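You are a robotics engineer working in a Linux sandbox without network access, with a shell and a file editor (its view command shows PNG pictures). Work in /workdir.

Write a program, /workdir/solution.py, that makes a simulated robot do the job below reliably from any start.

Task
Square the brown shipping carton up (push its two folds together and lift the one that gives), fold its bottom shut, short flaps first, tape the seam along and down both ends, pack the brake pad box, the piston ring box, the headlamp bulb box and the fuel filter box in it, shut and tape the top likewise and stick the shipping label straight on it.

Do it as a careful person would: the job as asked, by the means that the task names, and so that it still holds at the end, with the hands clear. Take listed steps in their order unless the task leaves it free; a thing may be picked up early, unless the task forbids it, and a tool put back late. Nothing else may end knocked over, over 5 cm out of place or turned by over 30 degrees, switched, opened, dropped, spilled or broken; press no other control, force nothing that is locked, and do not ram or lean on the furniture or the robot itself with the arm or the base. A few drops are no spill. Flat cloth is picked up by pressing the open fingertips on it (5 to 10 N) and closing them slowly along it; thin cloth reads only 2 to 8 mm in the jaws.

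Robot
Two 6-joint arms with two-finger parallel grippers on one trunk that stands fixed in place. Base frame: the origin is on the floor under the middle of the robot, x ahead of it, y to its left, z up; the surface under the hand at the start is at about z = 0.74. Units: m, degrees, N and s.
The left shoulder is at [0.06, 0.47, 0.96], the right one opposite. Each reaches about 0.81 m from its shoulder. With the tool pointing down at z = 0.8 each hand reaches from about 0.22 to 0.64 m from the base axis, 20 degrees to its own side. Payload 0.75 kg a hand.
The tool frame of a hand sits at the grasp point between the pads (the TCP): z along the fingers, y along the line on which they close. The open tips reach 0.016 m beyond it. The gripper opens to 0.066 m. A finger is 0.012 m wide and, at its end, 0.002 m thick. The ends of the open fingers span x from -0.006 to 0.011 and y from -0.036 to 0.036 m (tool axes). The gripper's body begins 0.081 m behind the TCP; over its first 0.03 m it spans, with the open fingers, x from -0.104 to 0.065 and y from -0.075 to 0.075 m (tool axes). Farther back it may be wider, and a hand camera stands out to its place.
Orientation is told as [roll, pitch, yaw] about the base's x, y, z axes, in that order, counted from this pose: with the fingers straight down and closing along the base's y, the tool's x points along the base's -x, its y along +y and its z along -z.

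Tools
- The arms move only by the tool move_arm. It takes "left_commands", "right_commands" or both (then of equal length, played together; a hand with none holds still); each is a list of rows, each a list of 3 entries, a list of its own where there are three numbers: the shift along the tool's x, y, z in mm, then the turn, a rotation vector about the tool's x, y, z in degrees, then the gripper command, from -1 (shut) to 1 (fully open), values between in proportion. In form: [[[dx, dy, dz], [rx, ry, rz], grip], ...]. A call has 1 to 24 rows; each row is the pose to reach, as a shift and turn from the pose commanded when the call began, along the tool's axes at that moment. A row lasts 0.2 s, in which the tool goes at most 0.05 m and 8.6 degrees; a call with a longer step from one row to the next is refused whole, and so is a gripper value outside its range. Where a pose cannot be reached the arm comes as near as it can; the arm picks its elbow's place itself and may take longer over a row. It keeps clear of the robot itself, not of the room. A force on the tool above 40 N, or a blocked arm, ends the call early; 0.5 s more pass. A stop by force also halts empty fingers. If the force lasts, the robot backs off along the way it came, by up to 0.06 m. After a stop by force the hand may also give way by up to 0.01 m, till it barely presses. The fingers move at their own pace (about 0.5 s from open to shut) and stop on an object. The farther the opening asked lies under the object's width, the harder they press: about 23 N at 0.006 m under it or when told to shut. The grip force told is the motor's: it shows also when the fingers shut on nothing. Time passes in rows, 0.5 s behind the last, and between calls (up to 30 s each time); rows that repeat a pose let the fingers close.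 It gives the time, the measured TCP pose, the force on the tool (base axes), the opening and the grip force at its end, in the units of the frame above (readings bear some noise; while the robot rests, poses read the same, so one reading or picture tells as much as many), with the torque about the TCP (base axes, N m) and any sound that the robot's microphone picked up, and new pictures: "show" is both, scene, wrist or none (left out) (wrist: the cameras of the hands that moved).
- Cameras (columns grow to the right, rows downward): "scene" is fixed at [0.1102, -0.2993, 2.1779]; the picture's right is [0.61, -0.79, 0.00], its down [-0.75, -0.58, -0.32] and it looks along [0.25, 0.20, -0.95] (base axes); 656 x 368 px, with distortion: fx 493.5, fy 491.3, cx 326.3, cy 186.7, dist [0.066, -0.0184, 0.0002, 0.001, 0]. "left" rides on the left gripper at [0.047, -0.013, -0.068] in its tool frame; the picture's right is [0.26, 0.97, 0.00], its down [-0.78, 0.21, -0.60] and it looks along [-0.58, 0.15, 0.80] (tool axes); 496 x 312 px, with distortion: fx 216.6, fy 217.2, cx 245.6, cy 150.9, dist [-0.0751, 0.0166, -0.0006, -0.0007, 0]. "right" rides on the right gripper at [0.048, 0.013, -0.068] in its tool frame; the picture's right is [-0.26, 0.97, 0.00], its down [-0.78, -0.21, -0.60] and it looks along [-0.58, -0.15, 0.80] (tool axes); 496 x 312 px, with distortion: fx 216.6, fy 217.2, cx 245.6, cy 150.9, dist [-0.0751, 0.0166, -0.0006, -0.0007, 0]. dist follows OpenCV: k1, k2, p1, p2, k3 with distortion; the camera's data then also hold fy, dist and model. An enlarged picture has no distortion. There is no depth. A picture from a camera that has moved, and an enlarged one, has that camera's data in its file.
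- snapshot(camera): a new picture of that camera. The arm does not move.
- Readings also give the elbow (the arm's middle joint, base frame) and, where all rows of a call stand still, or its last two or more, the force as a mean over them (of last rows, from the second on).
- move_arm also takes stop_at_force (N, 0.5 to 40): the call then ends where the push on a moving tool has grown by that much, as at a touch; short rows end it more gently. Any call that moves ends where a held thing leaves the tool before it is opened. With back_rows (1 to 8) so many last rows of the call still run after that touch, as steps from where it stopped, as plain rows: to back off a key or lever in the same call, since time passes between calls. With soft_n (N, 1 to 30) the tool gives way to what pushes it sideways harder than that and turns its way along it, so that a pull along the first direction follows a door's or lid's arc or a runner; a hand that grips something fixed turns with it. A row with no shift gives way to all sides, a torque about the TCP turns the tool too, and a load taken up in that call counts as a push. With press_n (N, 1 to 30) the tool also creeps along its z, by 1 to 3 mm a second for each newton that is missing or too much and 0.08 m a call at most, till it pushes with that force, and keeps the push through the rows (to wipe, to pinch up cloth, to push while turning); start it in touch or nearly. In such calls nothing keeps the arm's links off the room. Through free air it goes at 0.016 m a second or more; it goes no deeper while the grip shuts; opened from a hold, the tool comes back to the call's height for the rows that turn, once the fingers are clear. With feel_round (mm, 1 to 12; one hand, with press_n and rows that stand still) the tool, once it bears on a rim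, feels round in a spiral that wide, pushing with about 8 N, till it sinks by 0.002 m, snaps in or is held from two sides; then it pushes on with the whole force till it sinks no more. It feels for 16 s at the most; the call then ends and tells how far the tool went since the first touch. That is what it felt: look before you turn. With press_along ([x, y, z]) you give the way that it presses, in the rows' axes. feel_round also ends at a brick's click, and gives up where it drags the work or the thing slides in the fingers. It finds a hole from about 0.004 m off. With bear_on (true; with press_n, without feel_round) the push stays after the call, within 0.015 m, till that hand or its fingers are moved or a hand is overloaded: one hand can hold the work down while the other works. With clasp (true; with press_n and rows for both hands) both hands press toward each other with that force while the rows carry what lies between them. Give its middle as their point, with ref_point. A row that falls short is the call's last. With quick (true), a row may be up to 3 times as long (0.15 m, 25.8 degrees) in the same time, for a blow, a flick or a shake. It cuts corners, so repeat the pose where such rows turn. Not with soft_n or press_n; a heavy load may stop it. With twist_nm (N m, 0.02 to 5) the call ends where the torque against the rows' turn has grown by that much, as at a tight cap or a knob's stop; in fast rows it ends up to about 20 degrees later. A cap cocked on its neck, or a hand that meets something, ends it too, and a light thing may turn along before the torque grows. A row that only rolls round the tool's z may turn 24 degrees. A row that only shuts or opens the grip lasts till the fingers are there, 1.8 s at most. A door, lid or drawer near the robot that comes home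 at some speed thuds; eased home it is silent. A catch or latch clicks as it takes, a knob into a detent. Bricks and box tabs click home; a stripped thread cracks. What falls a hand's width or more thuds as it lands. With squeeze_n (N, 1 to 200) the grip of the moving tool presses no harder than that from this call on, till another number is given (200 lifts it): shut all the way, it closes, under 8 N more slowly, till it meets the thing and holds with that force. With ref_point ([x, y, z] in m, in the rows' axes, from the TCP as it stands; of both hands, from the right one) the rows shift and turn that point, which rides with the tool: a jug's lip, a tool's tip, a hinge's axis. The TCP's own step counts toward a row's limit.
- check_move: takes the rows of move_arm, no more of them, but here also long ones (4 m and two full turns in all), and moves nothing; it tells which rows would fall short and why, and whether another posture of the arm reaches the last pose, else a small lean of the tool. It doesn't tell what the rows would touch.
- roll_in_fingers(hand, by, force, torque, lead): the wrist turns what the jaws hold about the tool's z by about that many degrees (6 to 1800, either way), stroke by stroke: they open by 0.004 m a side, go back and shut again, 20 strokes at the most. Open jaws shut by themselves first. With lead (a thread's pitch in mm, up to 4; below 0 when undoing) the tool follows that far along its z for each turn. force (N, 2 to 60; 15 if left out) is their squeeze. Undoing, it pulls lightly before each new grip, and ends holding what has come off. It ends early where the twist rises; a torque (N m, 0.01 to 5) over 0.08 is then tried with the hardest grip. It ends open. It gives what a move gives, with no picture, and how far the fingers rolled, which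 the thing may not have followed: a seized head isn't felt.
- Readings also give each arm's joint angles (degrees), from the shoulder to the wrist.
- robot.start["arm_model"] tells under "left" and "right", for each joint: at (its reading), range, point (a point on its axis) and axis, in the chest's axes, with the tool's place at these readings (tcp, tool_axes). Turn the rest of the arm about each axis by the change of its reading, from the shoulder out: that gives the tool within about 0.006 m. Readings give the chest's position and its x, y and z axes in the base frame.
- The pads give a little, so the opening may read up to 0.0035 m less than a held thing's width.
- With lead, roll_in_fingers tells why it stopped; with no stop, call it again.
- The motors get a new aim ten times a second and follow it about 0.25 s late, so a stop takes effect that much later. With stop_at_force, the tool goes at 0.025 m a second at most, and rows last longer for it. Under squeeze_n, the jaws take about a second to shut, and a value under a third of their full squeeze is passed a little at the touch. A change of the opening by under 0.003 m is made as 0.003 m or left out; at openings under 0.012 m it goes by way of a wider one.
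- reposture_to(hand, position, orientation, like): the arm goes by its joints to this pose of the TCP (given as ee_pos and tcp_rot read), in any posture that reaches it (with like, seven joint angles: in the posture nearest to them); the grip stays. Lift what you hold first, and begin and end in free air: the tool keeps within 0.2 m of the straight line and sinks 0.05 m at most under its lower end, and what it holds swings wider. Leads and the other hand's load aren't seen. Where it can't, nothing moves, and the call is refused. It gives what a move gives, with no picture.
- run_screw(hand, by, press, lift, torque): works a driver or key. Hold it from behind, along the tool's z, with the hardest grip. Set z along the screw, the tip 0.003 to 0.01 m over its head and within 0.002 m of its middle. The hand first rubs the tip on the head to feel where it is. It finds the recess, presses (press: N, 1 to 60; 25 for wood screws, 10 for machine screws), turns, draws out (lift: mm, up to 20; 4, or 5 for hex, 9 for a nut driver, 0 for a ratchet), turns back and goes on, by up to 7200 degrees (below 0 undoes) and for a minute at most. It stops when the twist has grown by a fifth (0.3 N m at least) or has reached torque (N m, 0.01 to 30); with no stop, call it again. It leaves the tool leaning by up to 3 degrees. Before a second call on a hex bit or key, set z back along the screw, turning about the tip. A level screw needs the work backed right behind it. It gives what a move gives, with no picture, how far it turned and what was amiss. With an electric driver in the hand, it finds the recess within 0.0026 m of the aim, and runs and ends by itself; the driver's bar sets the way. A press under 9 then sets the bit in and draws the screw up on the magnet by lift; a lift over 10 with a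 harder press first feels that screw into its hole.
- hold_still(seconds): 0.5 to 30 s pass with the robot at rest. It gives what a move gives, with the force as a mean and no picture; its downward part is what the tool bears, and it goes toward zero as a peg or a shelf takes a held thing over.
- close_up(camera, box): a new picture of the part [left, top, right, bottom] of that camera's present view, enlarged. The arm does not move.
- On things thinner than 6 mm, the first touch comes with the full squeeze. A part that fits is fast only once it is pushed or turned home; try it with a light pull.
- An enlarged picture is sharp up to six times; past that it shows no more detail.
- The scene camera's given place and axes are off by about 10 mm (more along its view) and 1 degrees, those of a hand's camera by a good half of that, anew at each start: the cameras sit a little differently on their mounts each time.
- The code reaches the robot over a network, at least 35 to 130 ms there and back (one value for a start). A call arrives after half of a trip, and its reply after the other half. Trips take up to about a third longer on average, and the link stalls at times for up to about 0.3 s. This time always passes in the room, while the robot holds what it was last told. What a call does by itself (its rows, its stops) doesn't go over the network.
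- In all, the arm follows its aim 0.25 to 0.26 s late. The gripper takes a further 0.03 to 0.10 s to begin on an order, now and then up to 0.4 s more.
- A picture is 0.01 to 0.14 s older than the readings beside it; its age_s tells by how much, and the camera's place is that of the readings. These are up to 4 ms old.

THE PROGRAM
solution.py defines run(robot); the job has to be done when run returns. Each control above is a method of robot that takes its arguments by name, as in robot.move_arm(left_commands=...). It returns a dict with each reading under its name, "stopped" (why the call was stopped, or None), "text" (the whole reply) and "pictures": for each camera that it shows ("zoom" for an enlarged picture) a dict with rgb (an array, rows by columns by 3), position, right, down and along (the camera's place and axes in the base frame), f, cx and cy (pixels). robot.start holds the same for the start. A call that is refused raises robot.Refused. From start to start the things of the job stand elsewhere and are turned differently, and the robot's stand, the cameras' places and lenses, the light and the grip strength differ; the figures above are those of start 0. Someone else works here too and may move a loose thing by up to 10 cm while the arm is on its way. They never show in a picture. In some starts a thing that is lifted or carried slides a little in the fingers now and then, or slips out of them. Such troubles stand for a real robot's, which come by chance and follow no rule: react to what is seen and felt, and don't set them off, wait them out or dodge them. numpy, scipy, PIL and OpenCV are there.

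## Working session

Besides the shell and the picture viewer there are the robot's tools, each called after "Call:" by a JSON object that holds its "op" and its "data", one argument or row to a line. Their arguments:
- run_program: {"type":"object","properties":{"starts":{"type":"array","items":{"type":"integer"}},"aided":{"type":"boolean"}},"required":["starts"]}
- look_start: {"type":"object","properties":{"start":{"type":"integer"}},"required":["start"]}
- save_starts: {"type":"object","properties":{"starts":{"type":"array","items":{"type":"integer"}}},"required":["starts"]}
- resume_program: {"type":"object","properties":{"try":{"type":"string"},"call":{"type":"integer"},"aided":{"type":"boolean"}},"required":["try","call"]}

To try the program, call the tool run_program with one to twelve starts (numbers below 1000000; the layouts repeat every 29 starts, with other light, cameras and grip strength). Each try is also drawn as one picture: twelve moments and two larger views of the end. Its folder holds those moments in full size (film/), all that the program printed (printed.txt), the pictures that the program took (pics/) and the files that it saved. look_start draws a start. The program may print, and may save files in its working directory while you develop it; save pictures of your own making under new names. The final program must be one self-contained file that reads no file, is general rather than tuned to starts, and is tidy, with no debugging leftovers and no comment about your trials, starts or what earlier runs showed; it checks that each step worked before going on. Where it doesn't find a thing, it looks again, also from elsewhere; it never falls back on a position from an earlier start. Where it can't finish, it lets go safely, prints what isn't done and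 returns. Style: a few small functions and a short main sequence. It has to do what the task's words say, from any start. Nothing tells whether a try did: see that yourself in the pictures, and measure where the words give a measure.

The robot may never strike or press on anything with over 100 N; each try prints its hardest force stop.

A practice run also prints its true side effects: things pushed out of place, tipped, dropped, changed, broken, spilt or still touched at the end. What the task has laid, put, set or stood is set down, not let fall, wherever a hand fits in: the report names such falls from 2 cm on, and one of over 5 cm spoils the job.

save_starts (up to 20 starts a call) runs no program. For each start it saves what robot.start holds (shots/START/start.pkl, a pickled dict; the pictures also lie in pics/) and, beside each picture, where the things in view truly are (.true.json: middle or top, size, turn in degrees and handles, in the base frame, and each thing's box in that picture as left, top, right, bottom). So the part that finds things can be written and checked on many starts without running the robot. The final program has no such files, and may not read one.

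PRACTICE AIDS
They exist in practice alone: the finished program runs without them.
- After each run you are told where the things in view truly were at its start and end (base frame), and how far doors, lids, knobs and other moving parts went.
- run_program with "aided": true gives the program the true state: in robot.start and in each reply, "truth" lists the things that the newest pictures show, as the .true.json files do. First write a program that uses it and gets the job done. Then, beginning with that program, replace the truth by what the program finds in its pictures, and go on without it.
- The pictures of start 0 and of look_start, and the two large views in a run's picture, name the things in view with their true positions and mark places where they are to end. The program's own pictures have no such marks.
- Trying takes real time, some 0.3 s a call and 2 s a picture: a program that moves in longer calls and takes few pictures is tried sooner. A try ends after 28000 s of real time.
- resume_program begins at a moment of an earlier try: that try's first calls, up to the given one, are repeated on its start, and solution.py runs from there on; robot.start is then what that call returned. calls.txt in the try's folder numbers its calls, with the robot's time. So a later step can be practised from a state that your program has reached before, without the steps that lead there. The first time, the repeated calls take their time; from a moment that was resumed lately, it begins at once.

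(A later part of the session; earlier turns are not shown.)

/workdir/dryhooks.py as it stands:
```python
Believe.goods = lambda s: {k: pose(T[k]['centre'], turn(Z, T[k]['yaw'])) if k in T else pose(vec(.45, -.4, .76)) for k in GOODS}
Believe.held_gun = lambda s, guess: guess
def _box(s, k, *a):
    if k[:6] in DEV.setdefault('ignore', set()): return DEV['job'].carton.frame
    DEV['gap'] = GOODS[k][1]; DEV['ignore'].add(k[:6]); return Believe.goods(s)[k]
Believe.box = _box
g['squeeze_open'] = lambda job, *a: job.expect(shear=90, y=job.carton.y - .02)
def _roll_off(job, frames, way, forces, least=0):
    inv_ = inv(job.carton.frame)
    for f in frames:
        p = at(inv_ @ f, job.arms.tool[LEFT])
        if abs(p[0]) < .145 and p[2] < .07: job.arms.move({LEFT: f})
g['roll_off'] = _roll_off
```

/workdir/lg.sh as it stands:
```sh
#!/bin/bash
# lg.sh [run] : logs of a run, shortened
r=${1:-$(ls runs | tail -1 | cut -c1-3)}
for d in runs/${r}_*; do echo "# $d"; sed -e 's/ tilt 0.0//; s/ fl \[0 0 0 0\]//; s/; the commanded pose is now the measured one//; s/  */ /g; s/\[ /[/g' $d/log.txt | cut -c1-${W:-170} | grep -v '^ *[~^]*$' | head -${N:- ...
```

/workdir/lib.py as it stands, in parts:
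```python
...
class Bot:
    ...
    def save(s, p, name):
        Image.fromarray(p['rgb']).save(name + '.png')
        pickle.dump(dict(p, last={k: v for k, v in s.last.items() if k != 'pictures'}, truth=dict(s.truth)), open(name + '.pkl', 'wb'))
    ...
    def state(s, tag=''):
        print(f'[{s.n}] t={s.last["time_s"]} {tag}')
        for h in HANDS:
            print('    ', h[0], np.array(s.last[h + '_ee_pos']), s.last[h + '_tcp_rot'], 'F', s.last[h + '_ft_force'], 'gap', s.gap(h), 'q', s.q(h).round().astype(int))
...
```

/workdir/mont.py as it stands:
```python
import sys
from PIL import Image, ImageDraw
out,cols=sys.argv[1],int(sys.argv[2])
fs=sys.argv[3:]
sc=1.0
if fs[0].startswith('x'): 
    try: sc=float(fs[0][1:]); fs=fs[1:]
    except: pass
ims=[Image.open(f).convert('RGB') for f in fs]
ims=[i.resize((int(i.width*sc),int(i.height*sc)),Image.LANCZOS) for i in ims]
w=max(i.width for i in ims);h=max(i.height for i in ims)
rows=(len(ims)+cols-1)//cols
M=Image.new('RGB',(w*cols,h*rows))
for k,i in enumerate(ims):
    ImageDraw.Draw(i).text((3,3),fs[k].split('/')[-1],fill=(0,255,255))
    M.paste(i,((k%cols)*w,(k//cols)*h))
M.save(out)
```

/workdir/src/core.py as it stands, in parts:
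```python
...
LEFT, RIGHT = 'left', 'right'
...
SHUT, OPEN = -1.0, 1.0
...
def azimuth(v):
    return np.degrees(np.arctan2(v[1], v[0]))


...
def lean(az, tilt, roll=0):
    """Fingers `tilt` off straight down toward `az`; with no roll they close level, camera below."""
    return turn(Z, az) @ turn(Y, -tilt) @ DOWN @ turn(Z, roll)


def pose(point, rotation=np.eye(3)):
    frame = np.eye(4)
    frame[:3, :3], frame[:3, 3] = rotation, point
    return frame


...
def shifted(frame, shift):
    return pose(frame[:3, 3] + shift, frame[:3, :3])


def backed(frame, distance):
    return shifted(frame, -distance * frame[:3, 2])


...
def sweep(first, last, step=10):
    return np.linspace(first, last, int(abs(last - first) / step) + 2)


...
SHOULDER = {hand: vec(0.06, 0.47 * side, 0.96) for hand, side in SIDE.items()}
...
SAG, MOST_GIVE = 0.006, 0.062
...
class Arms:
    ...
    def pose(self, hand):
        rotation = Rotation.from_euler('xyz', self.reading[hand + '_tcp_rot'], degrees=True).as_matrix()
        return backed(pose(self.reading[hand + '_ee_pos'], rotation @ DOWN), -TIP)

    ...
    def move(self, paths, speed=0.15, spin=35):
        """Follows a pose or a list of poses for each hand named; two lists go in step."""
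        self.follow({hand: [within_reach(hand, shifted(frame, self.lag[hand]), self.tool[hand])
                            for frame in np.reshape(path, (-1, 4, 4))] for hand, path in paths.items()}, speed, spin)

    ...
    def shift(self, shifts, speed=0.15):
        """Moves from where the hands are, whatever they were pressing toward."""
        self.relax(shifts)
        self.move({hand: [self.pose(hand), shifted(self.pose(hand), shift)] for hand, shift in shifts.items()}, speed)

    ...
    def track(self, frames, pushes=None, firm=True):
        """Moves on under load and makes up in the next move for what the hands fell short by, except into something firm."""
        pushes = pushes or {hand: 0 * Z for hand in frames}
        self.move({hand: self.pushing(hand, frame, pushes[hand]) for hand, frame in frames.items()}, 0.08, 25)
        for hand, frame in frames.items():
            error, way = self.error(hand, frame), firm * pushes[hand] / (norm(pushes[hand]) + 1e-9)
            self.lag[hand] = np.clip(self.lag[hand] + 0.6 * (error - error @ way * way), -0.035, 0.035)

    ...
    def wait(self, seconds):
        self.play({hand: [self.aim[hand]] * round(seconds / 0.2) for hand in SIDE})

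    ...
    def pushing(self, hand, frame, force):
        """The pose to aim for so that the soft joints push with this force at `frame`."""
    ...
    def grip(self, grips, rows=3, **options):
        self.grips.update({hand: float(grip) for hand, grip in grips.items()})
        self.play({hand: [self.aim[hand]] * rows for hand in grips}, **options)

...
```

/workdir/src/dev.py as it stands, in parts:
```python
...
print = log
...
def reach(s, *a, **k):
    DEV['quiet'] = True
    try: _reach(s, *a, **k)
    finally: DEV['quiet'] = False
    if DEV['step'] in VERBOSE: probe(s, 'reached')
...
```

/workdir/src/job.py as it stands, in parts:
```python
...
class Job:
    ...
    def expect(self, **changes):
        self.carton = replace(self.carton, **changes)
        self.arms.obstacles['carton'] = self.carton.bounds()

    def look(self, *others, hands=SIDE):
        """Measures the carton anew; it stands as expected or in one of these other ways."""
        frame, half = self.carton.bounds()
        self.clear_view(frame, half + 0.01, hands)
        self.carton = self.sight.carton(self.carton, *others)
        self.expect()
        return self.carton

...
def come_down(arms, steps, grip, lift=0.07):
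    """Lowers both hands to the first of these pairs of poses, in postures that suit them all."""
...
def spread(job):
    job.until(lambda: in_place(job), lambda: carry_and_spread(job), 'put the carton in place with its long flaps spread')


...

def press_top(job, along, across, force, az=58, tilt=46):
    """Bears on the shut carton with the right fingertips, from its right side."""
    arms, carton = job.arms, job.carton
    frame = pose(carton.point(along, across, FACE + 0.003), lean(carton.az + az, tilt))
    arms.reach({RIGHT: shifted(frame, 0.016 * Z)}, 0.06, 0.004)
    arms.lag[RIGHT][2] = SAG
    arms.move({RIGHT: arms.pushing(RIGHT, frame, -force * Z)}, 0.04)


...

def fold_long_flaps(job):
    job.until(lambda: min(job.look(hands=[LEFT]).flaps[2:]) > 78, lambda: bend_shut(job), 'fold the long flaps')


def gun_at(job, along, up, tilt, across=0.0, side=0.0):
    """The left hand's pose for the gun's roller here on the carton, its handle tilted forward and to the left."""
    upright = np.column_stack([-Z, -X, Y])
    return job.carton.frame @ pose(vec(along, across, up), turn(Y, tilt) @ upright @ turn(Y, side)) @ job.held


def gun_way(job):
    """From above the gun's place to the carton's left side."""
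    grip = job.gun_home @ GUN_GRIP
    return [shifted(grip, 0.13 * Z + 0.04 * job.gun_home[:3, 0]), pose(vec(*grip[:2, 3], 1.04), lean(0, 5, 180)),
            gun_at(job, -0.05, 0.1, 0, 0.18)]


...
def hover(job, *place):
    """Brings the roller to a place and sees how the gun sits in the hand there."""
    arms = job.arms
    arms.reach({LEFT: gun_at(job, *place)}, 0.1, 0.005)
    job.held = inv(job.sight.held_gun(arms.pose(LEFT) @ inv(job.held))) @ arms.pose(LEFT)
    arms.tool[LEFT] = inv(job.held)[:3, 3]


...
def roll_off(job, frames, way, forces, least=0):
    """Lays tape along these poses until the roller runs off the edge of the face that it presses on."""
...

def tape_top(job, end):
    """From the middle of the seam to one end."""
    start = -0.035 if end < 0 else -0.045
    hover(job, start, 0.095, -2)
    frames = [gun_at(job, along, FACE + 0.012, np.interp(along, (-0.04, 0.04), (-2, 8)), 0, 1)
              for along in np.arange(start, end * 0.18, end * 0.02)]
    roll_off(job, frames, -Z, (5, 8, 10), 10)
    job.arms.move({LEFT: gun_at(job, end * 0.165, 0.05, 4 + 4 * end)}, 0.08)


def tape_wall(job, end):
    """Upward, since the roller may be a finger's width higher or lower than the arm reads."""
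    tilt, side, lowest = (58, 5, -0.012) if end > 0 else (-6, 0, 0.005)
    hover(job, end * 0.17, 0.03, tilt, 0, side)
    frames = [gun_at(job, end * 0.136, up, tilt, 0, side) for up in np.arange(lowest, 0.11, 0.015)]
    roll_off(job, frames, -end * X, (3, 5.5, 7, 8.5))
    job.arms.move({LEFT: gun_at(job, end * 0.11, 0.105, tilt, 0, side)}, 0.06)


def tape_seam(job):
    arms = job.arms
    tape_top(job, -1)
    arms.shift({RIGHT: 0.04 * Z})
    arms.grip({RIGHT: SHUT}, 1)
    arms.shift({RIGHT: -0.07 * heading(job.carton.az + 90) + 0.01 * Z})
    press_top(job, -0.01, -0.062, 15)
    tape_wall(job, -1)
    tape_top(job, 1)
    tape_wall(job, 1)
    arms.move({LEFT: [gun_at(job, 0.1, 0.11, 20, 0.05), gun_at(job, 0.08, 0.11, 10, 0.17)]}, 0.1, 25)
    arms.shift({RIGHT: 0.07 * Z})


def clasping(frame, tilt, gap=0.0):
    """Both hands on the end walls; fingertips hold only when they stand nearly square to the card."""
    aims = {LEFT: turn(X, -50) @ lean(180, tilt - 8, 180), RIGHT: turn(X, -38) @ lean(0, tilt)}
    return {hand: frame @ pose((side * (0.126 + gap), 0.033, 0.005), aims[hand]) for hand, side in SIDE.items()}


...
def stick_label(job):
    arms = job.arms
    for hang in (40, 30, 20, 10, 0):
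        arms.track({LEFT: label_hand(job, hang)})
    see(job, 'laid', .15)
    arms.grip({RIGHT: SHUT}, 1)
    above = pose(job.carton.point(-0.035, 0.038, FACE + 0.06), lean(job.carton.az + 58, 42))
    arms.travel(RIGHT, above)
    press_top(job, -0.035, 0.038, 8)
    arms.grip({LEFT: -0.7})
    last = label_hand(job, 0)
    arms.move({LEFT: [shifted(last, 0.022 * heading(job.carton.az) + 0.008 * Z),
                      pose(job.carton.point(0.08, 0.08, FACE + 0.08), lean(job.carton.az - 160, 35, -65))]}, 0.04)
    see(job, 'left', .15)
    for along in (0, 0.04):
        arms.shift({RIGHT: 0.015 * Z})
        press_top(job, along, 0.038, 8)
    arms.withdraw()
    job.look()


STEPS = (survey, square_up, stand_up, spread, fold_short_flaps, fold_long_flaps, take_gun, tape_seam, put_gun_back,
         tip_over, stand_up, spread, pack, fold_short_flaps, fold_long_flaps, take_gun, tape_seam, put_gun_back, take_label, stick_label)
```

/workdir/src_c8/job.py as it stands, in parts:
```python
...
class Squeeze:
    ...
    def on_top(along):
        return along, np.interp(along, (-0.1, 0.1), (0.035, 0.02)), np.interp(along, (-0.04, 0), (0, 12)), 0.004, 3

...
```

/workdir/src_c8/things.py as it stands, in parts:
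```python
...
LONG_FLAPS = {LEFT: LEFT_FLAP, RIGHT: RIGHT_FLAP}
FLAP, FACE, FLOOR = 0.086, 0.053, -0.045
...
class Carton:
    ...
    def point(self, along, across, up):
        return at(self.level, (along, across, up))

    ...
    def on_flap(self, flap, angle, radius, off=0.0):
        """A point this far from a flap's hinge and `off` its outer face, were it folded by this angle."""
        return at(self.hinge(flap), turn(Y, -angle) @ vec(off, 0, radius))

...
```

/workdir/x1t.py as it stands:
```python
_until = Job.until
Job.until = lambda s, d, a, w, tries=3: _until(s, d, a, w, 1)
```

```bash
cd /workdir && ls runs/122_start15/*.png; python3 mont.py v/m.png 2 runs/122_start15/0178*held.png runs/122_start15/0155*.png 2>&1 | tail -2
```

```text
runs/122_start15/0113_fold_long_flaps_carton.png
runs/122_start15/0144_fold_long_flaps_carton.png
runs/122_start15/0155_fold_long_flaps_carton.png
runs/122_start15/0180_tape_seam_held.png
runs/122_start15/film.png
    fp = builtins.open(filename, "rb")
FileNotFoundError: [Errno 2] No such file or directory: 'runs/122_start15/0178*held.png'
```

```bash
cd /workdir && python3 mont.py v/m.png 2 runs/122_start15/0180*held.png runs/122_start15/0155*.png 2>&1 | tail -2
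```

```text
(no output)
```

View /workdir/v/m.png

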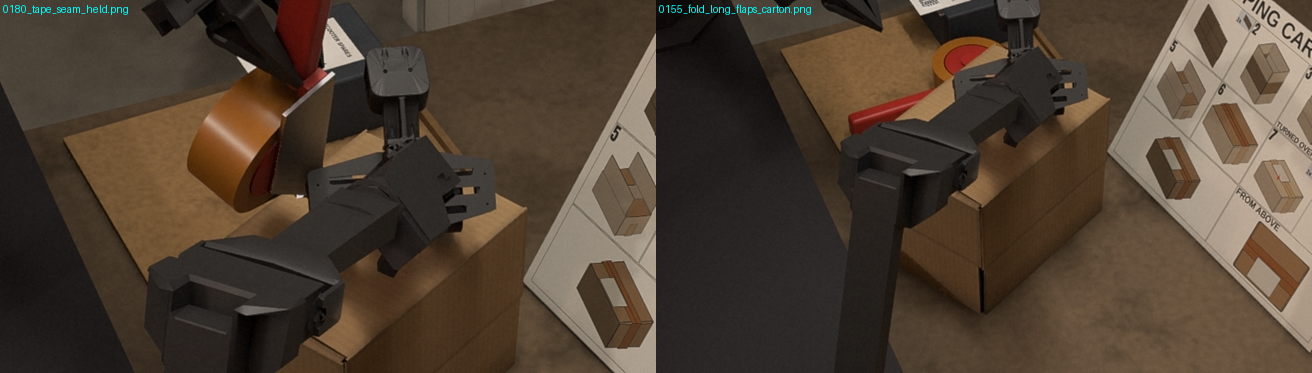

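```bash
cd /workdir && python3 - <<'E'
s=open('src/job.py').read()
a=s.index('def press_top('); b=s.index('def fold_long_flaps(')
s=s[:a]+'''def press_top(job, along, across, force, az=58, tilt=54):
    """Bears on the carton with the right fingertips, which come down on it from its right side."""
    arms, carton = job.arms, job.carton
    frame = pose(carton.point(along, across, FACE + 0.003), lean(carton.az + az, tilt))
    height = max(arms.pose(RIGHT)[2, 3] - frame[2, 3], 0.016)
    arms.reach({RIGHT: shifted(frame, height * Z)}, 0.08, 0.004)
    arms.lag[RIGHT][2] = SAG
    arms.move({RIGHT: [shifted(frame, 0.01 * Z), arms.pushing(RIGHT, frame, -force * Z)]}, 0.04)


def bend_shut(job):
    """Folds both long flaps down with fingertips that stand square enough to grip; the right hand then spans the seam."""
    arms, carton = job.arms, job.carton
    askew = azimuth(carton.point(0, 0, 0) - SHOULDER[LEFT]) + 24  # in line with the forearm the wrist would have to flip

    def hands(angle, off=0.003):
        radius, tilt = np.interp(angle, (50, 90), (0.066, 0.056)), np.interp(angle, (0, 60), (66, 42))
        ways = {LEFT: askew, RIGHT: carton.az + np.interp(angle, (20, 80), (72, 58))}
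        return {hand: pose(carton.on_flap(flap, angle, radius, off), lean(ways[hand], tilt)) for hand, flap in LONG_FLAPS.items()}

    def pushes(angle, force):
        return {hand: carton.on_flap(flap, angle, 0, -force) - carton.on_flap(flap, angle, 0) for hand, flap in LONG_FLAPS.items()}

    start = min(carton.flaps[2:])
    angles = sweep(start, 90, 9)
    come_down(arms, [hands(start, 0.035), *map(hands, angles)], SHUT, 0.08)
    for angle in angles:
        arms.track(hands(angle), pushes(angle, np.interp(angle - start, (0, 30), (1, 4.5))), firm=False)
    last = hands(90)
    arms.track(last, pushes(90, 10))
    job.expect(flaps=(90, 90, 90, 90))
    job.look(hands=[])
    arms.wait(3)
    arms.shift({RIGHT: 0.062 * Z}, 0.05)
    arms.grip({RIGHT: OPEN}, 1)
    press_top(job, -0.083, 0, 12, 40)
    arms.move({LEFT: [shifted(last[LEFT], 0.02 * Z), backed(last[LEFT], 0.12)]})


'''+s[b:]
s=s.replace("gun_at(job, -0.05, 0.1, 0, 0.18)]","gun_at(job, 0.02, 0.1, 5, 0.18)]")
a=s.index('def tape_top('); b=s.index('def tape_wall(')
s=s[:a]+'''def tape_top(job, end):
    """From the middle of the seam to one end."""
    start = 0.035 if end > 0 else 0.045
    hover(job, start, 0.095, 10)
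    frames = [gun_at(job, along, FACE + 0.012, np.interp(along, (-0.04, 0.03), (0, 10)), 0, 1)
              for along in np.arange(start, end * 0.18, end * 0.02)]
    roll_off(job, frames, -Z, (5, 8, 10), 10)
    job.arms.move({LEFT: gun_at(job, end * 0.165, 0.05, 5 + 5 * end)}, 0.08)


'''+s[b:]
a=s.index('def tape_seam('); b=s.index('def clasping(')
s=s[:a]+'''def tape_seam(job):
    arms = job.arms
    tape_top(job, 1)
    arms.shift({RIGHT: 0.04 * Z})
    arms.grip({RIGHT: SHUT}, 1)
    press_top(job, -0.01, -0.062, 15)
    tape_wall(job, 1)
    tape_top(job, -1)
    tape_wall(job, -1)
    arms.move({LEFT: gun_at(job, -0.06, 0.11, 0, 0.1)}, 0.1, 25)
    arms.shift({RIGHT: 0.07 * Z})


'''+s[b:]
s=s.replace("press_top(job, -0.035, 0.038, 8)","press_top(job, -0.035, 0.038, 8, tilt=40)").replace("press_top(job, along, 0.038, 8)","press_top(job, along, 0.038, 8, tilt=40)")
open('src/job.py','w').write(s)
E
python3 dry2.py 15 25 28 0 2>&1 | tail -30; ./b.py -r 115:15 5 -v tape_seam -s
```

```text
== end call 429 t 772
survey: l leans x1: 6@15
square_up: l leans x2: 15@25 10@15
fold_short_flaps: l leans x3: 17@25 15@15 7@28
take_gun: l hits handle x4: 4@28 4@25 4@15 4@0
tape_seam: l leans x3: 8@25 7@15 3@28
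put_gun_back: l hits handle x4: 0@28 0@25 0@15 0@0
tip_over: l hits gun x1: -1@15
tip_over: l hits handle x2: -1@25 -3@15
tip_over: r limit q4 x1: -1@15
stand_up: r limit q4 x1: -1@15
spread: l jump x4: 34@28 34@25 34@15 34@0
fold_long_flaps: r leans x3: 18@28 10@25 10@0
tape_seam: r leans x2: 3@28 3@25
pack: r leans x3: 16@25 16@0 15@28
spread: r leans x1: 8@28
fold_long_flaps: r jump x1: 33@28
take_gun: l limit q5 x1: 1@28
put_gun_back: l limit q5 x1: 1@28
tip_over: l limit q5 x1: 0@28
pack: r limit q5 x1: 5@28
take_label: l limit q5 x1: 0@28
resume 115_start15 call 110
```

Call:
{"op": "resume_program", "data": {
  "try": "115_start15",
  "call": 110,
  "aided": true
}}

```text
start 15: the program ran to its end; ended at 367 s after 173 calls; force stops 0; side effects: spares carton back bottom is still touched; tape gun is still touched; picture: runs/123_start15/film.png
truly, at the start (base frame, m): brake pad box middle [0.449, -0.461, 0.764], turned -91.0 degrees; brown shipping carton inside top [0.301, -0.066, 0.828], turned -87.0 degrees; piston ring box middle [0.349, -0.467, 0.76], turned -84.0 degrees; headlamp bulb box middle [0.458, -0.611, 0.769], turned -86.0 degrees; fuel filter box middle [0.358, -0.617, 0.768], turned -89.0 degrees; shipping label middle [0.468, 0.368, 0.824], turned -87.0 degrees; brown shipping carton left bottom flap middle [0.254, -0.033, 0.749], turned to 0.0 degrees (shut 90.0, open 0.0); brown shipping carton left wall middle [0.344, -0.029, 0.749], turned to 2.0 degrees (shut 90.0, open 0.0); brown shipping carton front bottom flap middle [0.252, -0.069, 0.742], turned to 0.0 degrees (shut 90.0, open 0.0); brown shipping carton left top flap middle [0.434, -0.025, 0.749], turned to 0.0 degrees (shut 90.0, open 0.0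); brown shipping carton front top flap middle [0.439, -0.06, 0.742], turned to 0.0 degrees (shut 90.0, open 0.0); brown shipping carton back bottom flap middle [0.26, -0.238, 0.752], turned to 0.0 degrees (shut 90.0, open 0.0); brown shipping carton back wall middle [0.354, -0.234, 0.752], turned to 178.0 degrees (shut 90.0, open 0.0); brown shipping carton back top flap middle [0.447, -0.229, 0.752], turned to 0.0 degrees (shut 90.0, open 0.0); red tape gun middle [0.415, 0.218, 0.778], turned 3.0 degrees; spares board middle [0.404, -0.549, 0.75], turned -177.0 degrees
truly, at the end (base frame, m): brown shipping carton middle [0.338, 0.048, 0.876], turned -154.0 degrees; brake pad box middle [0.449, -0.461, 0.764], turned -91.0 degrees; brown shipping carton inside top [0.377, -0.03, 0.921], turned -154.0 degrees; piston ring box middle [0.349, -0.467, 0.76], turned -84.0 degrees; headlamp bulb box middle [0.458, -0.611, 0.769], turned -86.0 degrees; fuel filter box middle [0.358, -0.617, 0.768], turned -89.0 degrees; shipping label middle [0.468, 0.368, 0.824], turned -87.0 degrees; brown shipping carton back bottom flap middle [0.398, -0.068, 0.927], turned to 90.6 degrees (shut 90.0, open 0.0); red tape gun middle [0.581, 0.103, 0.974], turned -134.0 degrees; brown shipping carton back wall middle [0.417, -0.107, 0.876], turned to 89.5 degrees (shut 90.0, open 0.0); brown shipping carton right bottom flap middle [0.307, -0.064, 0.92], turned to 94.6 degrees (shut 90.0, open 0.0); brown shipping carton front bottom flap middle [0.357, 0.009, 0.927], turned to 90.2 degrees (shut 90.0, open 0.0); brown shipping carton left bottom flap middle [0.448, 0.005, 0.918], turned to 96.5 degrees (shut 90.0, open 0.0); brown shipping carton right wall middle [0.268, -0.084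, 0.876], turned to 90.5 degrees (shut 90.0, open 0.0); brown shipping carton back top flap middle [0.417, -0.106, 0.783], turned to 0.9 degrees (shut 90.0, open 0.0); brown shipping carton left wall middle [0.487, 0.024, 0.876], turned to 90.5 degrees (shut 90.0, open 0.0)
truly, parts that move: brown shipping carton left bottom flap turns from 90 (shut) to 0 (open) degrees: 0 at the start, 0 to 105.6 on the way, 96.5 at the end; brown shipping carton left wall turns from 90 (shut) to 0 (open) degrees: 2 at the start, 2 to 92.1 on the way, 90.5 at the end; brown shipping carton front bottom flap turns from 90 (shut) to 0 (open) degrees: 0 at the start, -24.5 to 90.7 on the way, 90.2 at the end; brown shipping carton left top flap turns from 90 (shut) to 0 (open) degrees: 0 at the start, 0 to 0.1 on the way, 0.1 at the end; brown shipping carton front top flap turns from 90 (shut) to 0 (open) degrees: 0 at the start, 0 to 5.7 on the way, 2.2 at the end; brown shipping carton back bottom flap turns from 90 (shut) to 0 (open) degrees: 0 at the start, -22.8 to 91 on the way, 90.6 at the end; brown shipping carton back wall turns from 90 (shut) to 0 (open) degrees: 178 at the start, 87.9 to 178 on the way, 89.5 at the end; brown shipping carton back top flap turns from 90 (shut) to 0 (open) degrees: 0 at the start, -3.2 to 0.9 on the way, 0.9 at the end
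```

```bash
cd /workdir; N=190 W=190 ./lg.sh | sed -e 's/ F\[.*d\[[^]]*\]//; s/ est \[[^]]*\]//'
```

```text
# runs/123_start15
== 5 fold_long_flaps call 111 t=190.8
113 look (0.337,-0.051) az 27 sh 88 fl [101 101 -23 -24] 
143 look (0.336,-0.036) az 21 sh 88 fl [91 94 90 90] 
 NOTE 147 right hand out of reach, approached as far as the arm can: row 6 (row 6: joint 4, 6 at its end (1 is at the shoulder); short by 0.007 m and 2.0 degrees)
152 look (0.336,-0.036) az 22 sh 88 fl [91 94 90 53] 
173 look (0.376,-0.028) az 27 sh 91 fl [99 105 91 91] 
182 look (0.374,-0.024) az 26 sh 91 fl [94 96 91 86] 
== 6 take_gun call 182 t=275.1
== 7 tape_seam call 198 t=306.0
 202 reached (0.378,-0.031) az 26 sh 91 fl [94 96 91 64] GUN [45 2 99] lean 5 side -0 piv 44 tw 3 
 209 reached (0.377,-0.029) az 26 sh 91 fl [94 96 91 72] GUN [37 1 91] lean 10 side 2 piv 45 tw 3 
 211 (0.377,-0.030) az 26 sh 91 fl [95 97 91 90] GUN [35 2 63] lean 10 side 1 piv 45 tw 3 rip
 213 (0.377,-0.029) az 26 sh 91 fl [96 98 91 91] GUN [36 2 63] lean 9 side 1 piv 45 tw 3 
 215 (0.376,-0.028) az 26 sh 91 fl [97 100 91 91] GUN [41 5 64] lean 10 side 1 piv 45 tw 3 rip
 217 (0.376,-0.028) az 26 sh 90 fl [98 100 91 91] GUN [67 7 64] lean 11 side -0 piv 44 tw 3 rip
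 219 (0.376,-0.028) az 26 sh 90 fl [98 101 91 91] GUN [89 5 64] lean 11 side -1 piv 44 tw 3 rip
 221 (0.377,-0.028) az 26 sh 90 fl [98 101 91 91] GUN [110 7 63] lean 11 side -1 piv 43 tw 3 rip
 223 (0.377,-0.028) az 26 sh 90 fl [98 102 91 91] GUN [152 21 38] lean 10 side -3 piv 43 tw 2 
 225 GUN [163 16 40] lean 11 side -1 piv 43 tw 2 
 227 (0.377,-0.028) az 26 sh 90 fl [95 97 91 90] GUN [163 16 40] lean 11 side -1 piv 43 tw 2 
 229 (0.377,-0.028) az 26 sh 90 fl [95 96 91 90] GUN [164 16 41] lean 11 side -1 piv 43 tw 3 
 232 reached GUN [162 17 41] lean 11 side -1 piv 43 tw 2 
 234 GUN [162 17 41] lean 11 side -1 piv 43 tw 2 
 238 reached GUN [159 7 23] lean 56 side 15 piv 42 tw 2 
 243 reached GUN [159 7 -14] lean 55 side 13 piv 42 tw 2 
 245 (0.377,-0.029) az 27 sh 90 fl [95 96 91 90] GUN [138 2 -11] lean 56 side 11 piv 43 tw 2 
 247 (0.377,-0.029) az 26 sh 90 fl [95 96 91 90] GUN [140 2 -16] lean 55 side 11 piv 43 tw 4 
 249 GUN [140 2 -17] lean 54 side 12 piv 43 tw 5 
 251 (0.378,-0.030) az 26 sh 90 fl [95 96 91 90] GUN [139 4 -25] lean 53 side 11 piv 43 tw 7 
 253 GUN [169 6 -45] lean 50 side 14 piv 44 tw 7 snap
 258 reached GUN [175 19 -29] lean 50 side 13 piv 43 tw 6 
 260 GUN [139 15 -22] lean 52 side 10 piv 43 tw 7 
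 262 GUN [138 15 -5] lean 52 side 10 piv 43 tw 7 
 264 GUN [139 17 -18] lean 53 side 10 piv 44 tw 7 
 266 GUN [138 19 -22] lean 53 side 11 piv 44 tw 7 
 268 GUN [174 25 -40] lean 50 side 13 piv 43 tw 6 
 273 reached GUN [174 -12 -28] lean 48 side 16 piv 43 tw 7 
 275 GUN [140 -13 -31] lean 51 side 13 piv 43 tw 7 
 277 GUN [138 -13 -30] lean 51 side 13 piv 43 tw 7 
 279 GUN [139 -17 -4] lean 51 side 13 piv 43 tw 7 
 281 GUN [139 -11 -23] lean 51 side 12 piv 42 tw 7 
 283 GUN [176 -3 -35] lean 47 side 14 piv 42 tw 7 
l
 roll_off(job, frames, -end * X, (3, 5.5, 7, 8.5))
 File "solution.py", line 869, in roll_off
 aside, force = take_hold(job, frames[0], way, forces)
 File "solution.py", line 863, in take_hold
 raise Trouble('the tape did not take')
<run_path>.Trouble: the tape did not take
== end call 283 t 367.4
```

```bash
cd /workdir && python3 - <<'E'
s=open('src/job.py').read()
s=s.replace('''    """Upward, since the roller may be a finger's width higher or lower than the arm reads."""
    tilt, side, lowest = (58, 5, -0.012) if end > 0 else (-6, 0, 0.005)
    hover(job, end * 0.17, 0.03, tilt, 0, side)
    frames = [gun_at(job, end * 0.136, up, tilt, 0, side) for up in np.arange(lowest, 0.11, 0.015)]''','''    """Down first and then up over the edge, since the roller may be a finger's width higher or lower than the arm reads."""
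    tilt, side = (58, 3) if end > 0 else (-6, 0)
    hover(job, end * 0.17, 0.03, tilt, 0, side)
    frames = [gun_at(job, end * 0.136, up, tilt, 0, side) for up in (0.022, 0.008, *np.arange(-0.006, 0.11, 0.015))]''')
open('src/job.py','w').write(s)
E
./b.py -r 115:15 5 -v fold_long_flaps -l 5 -s -x x1t.py -c 6
```

```text
resume 115_start15 call 110
```

Call:
{"op": "resume_program", "data": {
  "try": "115_start15",
  "call": 110,
  "aided": true
}}

```text
start 15: the program ran to its end; ended at 249 s after 81 calls; force stops 0; side effects: spares carton back bottom is still touched; picture: runs/124_start15/film.png
truly, at the start (base frame, m): brake pad box middle [0.449, -0.461, 0.764], turned -91.0 degrees; brown shipping carton inside top [0.301, -0.066, 0.828], turned -87.0 degrees; piston ring box middle [0.349, -0.467, 0.76], turned -84.0 degrees; headlamp bulb box middle [0.458, -0.611, 0.769], turned -86.0 degrees; fuel filter box middle [0.358, -0.617, 0.768], turned -89.0 degrees; shipping label middle [0.468, 0.368, 0.824], turned -87.0 degrees; brown shipping carton left bottom flap middle [0.254, -0.033, 0.749], turned to 0.0 degrees (shut 90.0, open 0.0); brown shipping carton left wall middle [0.344, -0.029, 0.749], turned to 2.0 degrees (shut 90.0, open 0.0); brown shipping carton front bottom flap middle [0.252, -0.069, 0.742], turned to 0.0 degrees (shut 90.0, open 0.0); brown shipping carton left top flap middle [0.434, -0.025, 0.749], turned to 0.0 degrees (shut 90.0, open 0.0); brown shipping carton front top flap middle [0.439, -0.06, 0.742], turned to 0.0 degrees (shut 90.0, open 0.0); brown shipping carton back bottom flap middle [0.26, -0.238, 0.752], turned to 0.0 degrees (shut 90.0, open 0.0); brown shipping carton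 back wall middle [0.354, -0.234, 0.752], turned to 178.0 degrees (shut 90.0, open 0.0); brown shipping carton back top flap middle [0.447, -0.229, 0.752], turned to 0.0 degrees (shut 90.0, open 0.0); red tape gun middle [0.415, 0.218, 0.778], turned 3.0 degrees; spares board middle [0.404, -0.549, 0.75], turned -177.0 degrees
truly, at the end (base frame, m): brown shipping carton middle [0.31, 0.044, 0.876], turned -158.0 degrees; brake pad box middle [0.449, -0.461, 0.764], turned -91.0 degrees; brown shipping carton inside top [0.343, -0.036, 0.921], turned -158.0 degrees; piston ring box middle [0.349, -0.467, 0.76], turned -84.0 degrees; headlamp bulb box middle [0.458, -0.611, 0.769], turned -86.0 degrees; fuel filter box middle [0.358, -0.617, 0.768], turned -89.0 degrees; shipping label middle [0.468, 0.368, 0.824], turned -87.0 degrees; brown shipping carton right bottom flap middle [0.267, -0.068, 0.923], turned to 90.4 degrees (shut 90.0, open 0.0); brown shipping carton right wall middle [0.227, -0.083, 0.876], turned to 87.7 degrees (shut 90.0, open 0.0); brown shipping carton front bottom flap middle [0.323, 0.012, 0.953], turned to 53.4 degrees (shut 90.0, open 0.0); brown shipping carton back bottom flap middle [0.353, -0.079, 0.927], turned to 90.3 degrees (shut 90.0, open 0.0); brown shipping carton back wall middle [0.369, -0.119, 0.876], turned to 92.3 degrees (shut 90.0, open 0.0); brown shipping carton right top flap middle [0.227, -0.083, 0.786], turned to 1.1 degrees (shut 90.0, open 0.0); brown shipping carton left bottom flap middle [0.412, -0.007, 0.92], turned to 93.6 degrees (shut 90.0, open 0.0); brown shipping carton back top flap middle [0.369, -0.12, 0.783], turned to -0.7 degrees (shut 90.0, open 0.0); brown shipping carton left wall middle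 [0.453, 0.008, 0.876], turned to 87.7 degrees (shut 90.0, open 0.0)
truly, parts that move: brown shipping carton left bottom flap turns from 90 (shut) to 0 (open) degrees: 0 at the start, 0 to 100.7 on the way, 93.6 at the end; brown shipping carton left wall turns from 90 (shut) to 0 (open) degrees: 2 at the start, 2 to 87.8 on the way, 87.7 at the end; brown shipping carton front bottom flap turns from 90 (shut) to 0 (open) degrees: 0 at the start, -24.5 to 90.3 on the way, 53.4 at the end; brown shipping carton left top flap turns from 90 (shut) to 0 (open) degrees: 0 at the start, 0 to 0.1 on the way, 0.1 at the end; brown shipping carton front top flap turns from 90 (shut) to 0 (open) degrees: 0 at the start, 0 to 3.8 on the way, 3.8 at the end; brown shipping carton back bottom flap turns from 90 (shut) to 0 (open) degrees: 0 at the start, -22.8 to 90.3 on the way, 90.3 at the end; brown shipping carton back wall turns from 90 (shut) to 0 (open) degrees: 178 at the start, 92.2 to 178 on the way, 92.3 at the end; brown shipping carton back top flap turns from 90 (shut) to 0 (open) degrees: 0 at the start, -2.3 to 1.2 on the way, -0.7 at the end
```

```bash
cd /workdir; N=190 W=190 ./lg.sh
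```

```text
# runs/124_start15
== 5 fold_long_flaps call 111 t=190.8
113 look (0.337,-0.051) az 27 sh 88 fl [101 101 -23 -24] 
 115 L [44 65 301] F[3 -12 8] g0 R [-504 -712 159] F[0 -2 0] g0 (0.337,-0.051) az 27 sh 88 fl [101 101 -23 -24] 
 132 reached L [3 146 153] F[-1 0 3] g0 R [-4 -147 147] F[0 -1 2] g0 (0.338,-0.051) az 27 sh 88 fl [101 101 -23 -24] 
 136 reached L [3 146 100] F[-1 -2 1] g0 R [-4 -147 97] F[1 -1 3] g0 
 138 L [4 122 113] F[1 6 0] g0 R [-3 -117 101] F[7 -3 -2] g0 (0.337,-0.051) az 27 sh 88 fl [97 96 -19 -17] 
 140 L [-14 106 115] F[0 8 -1] g0 R [-1 -114 107] F[4 -2 -3] g0 (0.343,-0.044) az 21 sh 88 tilt 2.8 z 0.881 fl [96 96 -11 -10] 
 142 L [-12 87 117] F[-1 7 1] g0 R [-4 -106 114] F[3 -3 -4] g0 (0.340,-0.039) az 22 sh 88 fl [96 96 -7 10] 
 144 L [-10 76 117] F[0 8 0] g0 R [-5 -98 117] F[2 -4 -3] g0 (0.339,-0.038) az 22 sh 88 tilt 0.8 z 0.878 fl [96 96 -2 19] 
 146 L [-10 67 116] F[0 10 1] g0 R [-6 -86 114] F[0 -4 -3] g0 (0.340,-0.039) az 22 sh 88 fl [96 96 11 23] 
 148 L [-11 58 113] F[0 10 1] g0 R [-4 -77 112] F[0 -5 -2] g0 (0.340,-0.041) az 22 sh 88 fl [96 96 19 30] 
 150 L [-12 50 110] F[-1 9 3] g0 R [-3 -71 108] F[0 -6 0] g0 (0.341,-0.041) az 22 sh 88 fl [91 94 26 37] 
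 152 L [-12 39 102] F[-1 9 2] g0 R [-3 -64 105] F[0 -6 0] g0 (0.340,-0.040) az 22 sh 88 fl [90 94 33 47] 
 154 L [-12 32 96] F[-1 11 2] g0 R [-4 -56 99] F[0 -7 0] g0 (0.340,-0.039) az 22 sh 88 fl [90 94 43 55] 
 156 L [-10 25 90] F[-2 10 2] g0 R [-4 -50 94] F[0 -6 3] g0 (0.340,-0.038) az 22 sh 88 fl [90 94 50 62] 
 158 L [-8 19 81] F[-1 8 2] g0 R [-4 -47 90] F[5 -4 6] g0 (0.339,-0.035) az 22 sh 88 fl [90 94 56 71] 
 160 L [-8 16 74] F[-3 3 5] g0 R [-4 -43 80] F[8 -1 8] g0 (0.339,-0.036) az 22 sh 88 fl [90 94 69 77] 
 162 L [-7 15 69] F[-3 -2 7] g0 R [-6 -40 68] F[6 -1 9] g0 (0.339,-0.037) az 22 sh 88 fl [90 94 84 81] 
 164 L [-5 16 57] F[-4 -1 11] g0 R [-7 -40 62] F[4 -2 18] g0 (0.339,-0.035) az 22 sh 88 fl [90 94 90 90] 
 166 
168 look (0.339,-0.035) az 22 sh 88 fl [90 94 90 90] 
 170 
 172 
 174 
 176 R [-10 -43 73] F[1 0 -1] g0 (0.339,-0.035) az 22 sh 88 fl [90 94 76 90] 
 178 R [-9 -43 110] F[0 0 -4] g0 (0.339,-0.035) az 22 sh 88 fl [90 94 53 90] 
 180 R [-10 -42 112] F[0 0 -4] g66 
 NOTE 181 right hand out of reach, approached as far as the arm can: row 6 (row 6: joint 4, 6 at its end (1 is at the shoulder); short by 0.004 m and 1.0 degrees)
 183 reached R [-82 0 109] F[17 -13 -7] g66 (0.339,-0.035) az 22 sh 88 fl [90 94 55 90] 
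 185 R [-85 2 81] F[3 2 5] g66 (0.339,-0.035) az 22 sh 88 fl [90 94 76 90] 
 187 R [-84 0 61] F[1 -1 20] g66 (0.339,-0.035) az 22 sh 88 fl [90 94 90 90] 
 189 L [-35 88 136] F[0 -7 0] g0 (0.340,-0.037) az 22 sh 88 fl [90 94 90 53] 
191 look (0.340,-0.037) az 22 sh 88 fl [90 94 90 53] 
 File "solution.py", line 1253, in <lambda>
 Job.until = lambda s, d, a, w, tries=3: _until(s, d, a, w, 1)
 File "solution.py", line 497, in until
 raise Trouble(f'could not {what}')
<run_path>.Trouble: could not fold the long flaps
== end call 191 t 249.1
```

```bash
cd /workdir && python3 - <<'E'
from PIL import Image
import glob
a=Image.open(glob.glob('runs/124_start15/019*carton.png')[0]); f=Image.open('runs/124_start15/film.png').crop((640,600,1280,1000))
m=Image.new('RGB',(a.width+640,max(a.height,400))); m.paste(a,(0,0)); m.paste(f,(a.width,0)); m.save('v/m.png')
E
```

```text
(no output)
```

View /workdir/v/m.png

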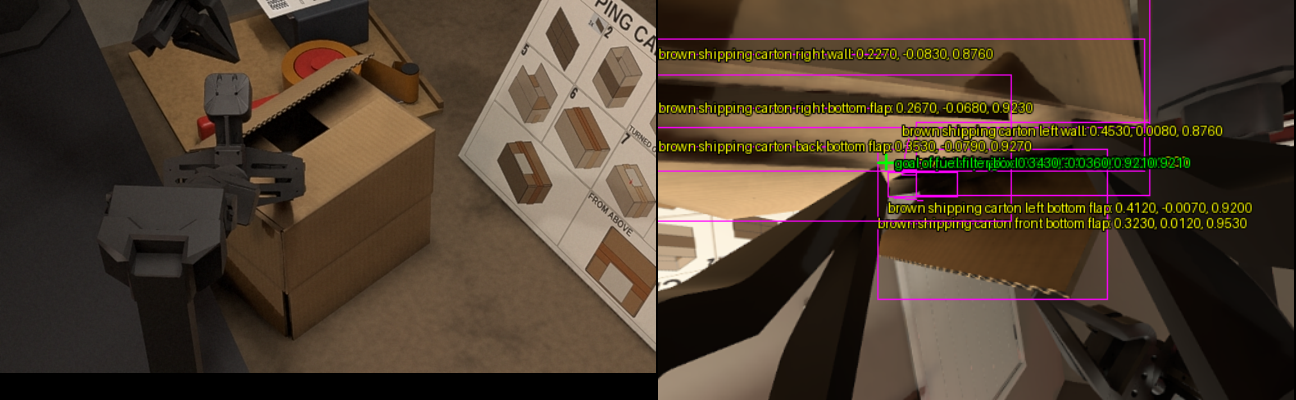

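```bash
cd /workdir && python3 - <<'E'
s=open('src/job.py').read()
a=s.index('def press_top('); b=s.index('def bend_shut(')
s=s[:a]+'''def on_top(job, along, across, az=58, tilt=54):
    """The right hand's pose on the shut carton, coming from its right side."""
    return pose(job.carton.point(along, across, FACE + 0.003), lean(job.carton.az + az, tilt))


def bear_on(arms, frame, force):
    height = max(arms.pose(RIGHT)[2, 3] - frame[2, 3], 0.016)
    arms.reach({RIGHT: shifted(frame, height * Z)}, 0.08, 0.004)
    arms.lag[RIGHT][2] = SAG
    arms.move({RIGHT: [shifted(frame, 0.01 * Z), arms.pushing(RIGHT, frame, -force * Z)]}, 0.04)


def spanning_seam(job):
    return on_top(job, -0.067, 0.003, 40)


def beside_seam(job):
    return on_top(job, -0.01, -0.062)


'''+s[b:]
s=s.replace("come_down(arms, [hands(start, 0.035), *map(hands, angles)], SHUT, 0.08)","""later = [{**hands(90), RIGHT: frame} for frame in (spanning_seam(job), beside_seam(job))]
    come_down(arms, [hands(start, 0.035), *map(hands, angles), *later], SHUT, 0.08)""")
s=s.replace("press_top(job, -0.083, 0, 12, 40)","bear_on(arms, spanning_seam(job), 12)")
s=s.replace("press_top(job, -0.01, -0.062, 15)","bear_on(arms, beside_seam(job), 15)")
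s=s.replace("press_top(job, -0.035, 0.038, 8, tilt=40)","bear_on(arms, on_top(job, -0.035, 0.038, tilt=40), 8)").replace("press_top(job, along, 0.038, 8, tilt=40)","bear_on(arms, on_top(job, along, 0.038, tilt=40), 8)")
s=s.replace("""    start = 0.035 if end > 0 else 0.045
    hover(job, start, 0.095, 10)
    frames = [gun_at(job, along, FACE + 0.012, np.interp(along, (-0.04, 0.03), (0, 10)), 0, 1)
              for along in np.arange(start, end * 0.18, end * 0.02)]""","""    start, tilts = (0.035, (20, 10)) if end > 0 else (0.045, (10, 0))
    hover(job, start, 0.095, tilts[0])
    frames = [gun_at(job, start + end * gone, FACE + 0.012, np.interp(gone, (0, 0.06), tilts), 0, 1)
              for gone in np.arange(0, 0.18 - end * start, 0.02)]""")
s=s.replace("job.arms.move({LEFT: gun_at(job, end * 0.165, 0.05, 5 + 5 * end)}, 0.08)","job.arms.move({LEFT: gun_at(job, end * 0.165, 0.05, tilts[1])}, 0.08)")
s=s.replace("gun_at(job, 0.02, 0.1, 5, 0.18)]","gun_at(job, 0.04, 0.1, 10, 0.18)]")
s=s.replace("""STEPS = (survey, square_up, stand_up, spread, fold_short_flaps, fold_long_flaps, take_gun, tape_seam, put_gun_back,
         tip_over, stand_up, spread, pack, fold_short_flaps, fold_long_flaps,""","""STEPS = (survey, square_up, stand_up, spread, fold_short_flaps, fold_long_flaps, take_gun, tape_seam, put_gun_back,
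         tip_over, stand_up, spread, pack, fold_short_flaps, fold_long_flaps,""")
s=s.replace("""def fold_long_flaps(job):
""","""def fold_long_flaps(job):
    spread(job)
""")
open('src/job.py','w').write(s)
E
./b.py -r 115:15 5 -v tape_seam -s
```

```text
resume 115_start15 call 110
```

Call:
{"op": "resume_program", "data": {
  "try": "115_start15",
  "call": 110,
  "aided": true
}}

```text
start 15: the program ran to its end; ended at 299 s after 74 calls; force stops 2, the hardest at 40 N; side effects: spares carton back bottom is still touched; spares carton front bottom is still touched; picture: runs/125_start15/film.png
truly, at the start (base frame, m): brake pad box middle [0.449, -0.461, 0.764], turned -91.0 degrees; brown shipping carton inside top [0.301, -0.066, 0.828], turned -87.0 degrees; piston ring box middle [0.349, -0.467, 0.76], turned -84.0 degrees; headlamp bulb box middle [0.458, -0.611, 0.769], turned -86.0 degrees; fuel filter box middle [0.358, -0.617, 0.768], turned -89.0 degrees; shipping label middle [0.468, 0.368, 0.824], turned -87.0 degrees; brown shipping carton left bottom flap middle [0.254, -0.033, 0.749], turned to 0.0 degrees (shut 90.0, open 0.0); brown shipping carton left wall middle [0.344, -0.029, 0.749], turned to 2.0 degrees (shut 90.0, open 0.0); brown shipping carton front bottom flap middle [0.252, -0.069, 0.742], turned to 0.0 degrees (shut 90.0, open 0.0); brown shipping carton left top flap middle [0.434, -0.025, 0.749], turned to 0.0 degrees (shut 90.0, open 0.0); brown shipping carton front top flap middle [0.439, -0.06, 0.742], turned to 0.0 degrees (shut 90.0, open 0.0); brown shipping carton back bottom flap middle [0.26, -0.238, 0.752], turned to 0.0 degrees (shut 90.0, open 0.0); brown shipping carton back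 wall middle [0.354, -0.234, 0.752], turned to 178.0 degrees (shut 90.0, open 0.0); brown shipping carton back top flap middle [0.447, -0.229, 0.752], turned to 0.0 degrees (shut 90.0, open 0.0); red tape gun middle [0.415, 0.218, 0.778], turned 3.0 degrees; spares board middle [0.404, -0.549, 0.75], turned -177.0 degrees
truly, at the end (base frame, m): brown shipping carton middle [0.289, 0.04, 0.876], turned -139.0 degrees; brake pad box middle [0.449, -0.461, 0.764], turned -91.0 degrees; brown shipping carton inside top [0.345, -0.026, 0.921], turned -139.0 degrees; piston ring box middle [0.349, -0.467, 0.76], turned -84.0 degrees; headlamp bulb box middle [0.458, -0.611, 0.769], turned -86.0 degrees; fuel filter box middle [0.358, -0.617, 0.768], turned -89.0 degrees; shipping label middle [0.468, 0.368, 0.824], turned -87.0 degrees; brown shipping carton right bottom flap middle [0.284, -0.08, 0.923], turned to 89.9 degrees (shut 90.0, open 0.0); brown shipping carton right wall middle [0.25, -0.107, 0.876], turned to 87.7 degrees (shut 90.0, open 0.0); brown shipping carton front bottom flap middle [0.317, 0.007, 0.929], turned to 87.8 degrees (shut 90.0, open 0.0); brown shipping carton back bottom flap middle [0.369, -0.063, 0.928], turned to 88.8 degrees (shut 90.0, open 0.0); red tape gun middle [0.415, 0.218, 0.778], turned 3.0 degrees; brown shipping carton back wall middle [0.397, -0.096, 0.876], turned to 92.3 degrees (shut 90.0, open 0.0); brown shipping carton left wall middle [0.436, 0.051, 0.876], turned to 87.7 degrees (shut 90.0, open 0.0); tape board middle [0.413, 0.283, 0.75], turned -87.0 degrees; brown shipping carton left bottom flap middle [0.402, 0.025, 0.92], turned to 93.6 degrees (shut 90.0, open 0.0)
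truly, parts that move: brown shipping carton left bottom flap turns from 90 (shut) to 0 (open) degrees: 0 at the start, 0 to 100.7 on the way, 93.6 at the end; brown shipping carton left wall turns from 90 (shut) to 0 (open) degrees: 2 at the start, 2 to 92.1 on the way, 87.7 at the end; brown shipping carton front bottom flap turns from 90 (shut) to 0 (open) degrees: 0 at the start, -46.4 to 90.4 on the way, 87.8 at the end; brown shipping carton left top flap turns from 90 (shut) to 0 (open) degrees: 0 at the start, 0 to 0.1 on the way, 0.1 at the end; brown shipping carton front top flap turns from 90 (shut) to 0 (open) degrees: 0 at the start, 0 to 4.2 on the way, 4.2 at the end; brown shipping carton back bottom flap turns from 90 (shut) to 0 (open) degrees: 0 at the start, -44.7 to 90.3 on the way, 88.8 at the end; brown shipping carton back wall turns from 90 (shut) to 0 (open) degrees: 178 at the start, 87.9 to 178 on the way, 92.3 at the end; brown shipping carton back top flap turns from 90 (shut) to 0 (open) degrees: 0 at the start, -2.2 to 1.4 on the way, -1.2 at the end
```

```bash
cd /workdir; N=250 W=190 ./lg.sh | sed -e 's/ F\[.*d\[[^]]*\]//; s/ est \[[^]]*\]//; s/(0.*GUN/GUN/'
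```

```text
# runs/125_start15
== 5 fold_long_flaps call 111 t=190.8
114 look (0.337,-0.051) az 27 sh 88 fl [101 101 -23 -24] 
136 look (0.343,-0.032) az 38 sh 92 fl [90 94 -24 -25] 
138 look (0.343,-0.032) az 38 sh 92 fl [90 94 -24 -25] 
167 look (0.338,-0.022) az 41 sh 88 fl [90 94 90 90] 
175 look (0.338,-0.022) az 41 sh 88 fl [90 94 90 90] 
== 6 take_gun call 175 t=281.9
 NOTE 183 stopped in row 4 (left hand): the force on the tool passed its limit at 40 N (the readings are from after the stop)
 NOTE 184 stopped in row 16 (left hand): the force on the tool passed its limit at 40 N (the readings are from after the stop)
on.py", line 251, in play
 self.call('move_arm', rows, **commands, **options)
 File "solution.py", line 239, in call
 raise Trouble(self.reading['stopped'])
<run_path>.Trouble: stopped in row 16 (left hand): the force on the tool passed its limit at 40 N (the readings are from after the stop)
== end call 184 t 299.5
```

```bash
cd /workdir && tail -14 runs/125_start15/calls.txt | cut -c1-200; python3 - <<'E'
import pickle
f=open('runs/125_start15/state.pkl','rb')
while True:
    try: s=pickle.load(f)
    except EOFError: break
    print(s['k'],s['q'])
E
python3 mont.py v/m.png 2 runs/125_start15/film/09* runs/125_start15/film/10* runs/125_start15/film/11*
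```

```text
171 277.3 s move_arm
172 280.0 s move_arm
173 281.9 s move_arm
174 282.0 s snapshot
175 282.0 s close_up
176 283.4 s move_arm
177 288.8 s move_arm
178 291.2 s move_arm
179 292.3 s move_arm
180 293.1 s move_arm
181 293.8 s move_arm
182 294.6 s move_arm
183 295.9 s move_arm
184 299.5 s move_arm
5 {'left': array([46.5, 22.6, 40. , 26.7, 92. , -1.1]), 'right': array([-66.2,   8.7,  83.1, -11.7,  71.2, 122.7])}
6 {'left': array([ 75.4,   1.6, 105.1, -37.1,  44.6,  59. ]), 'right': array([  49.8,    2.6,  126.6,   87.1,   24. , -106.2])}
```

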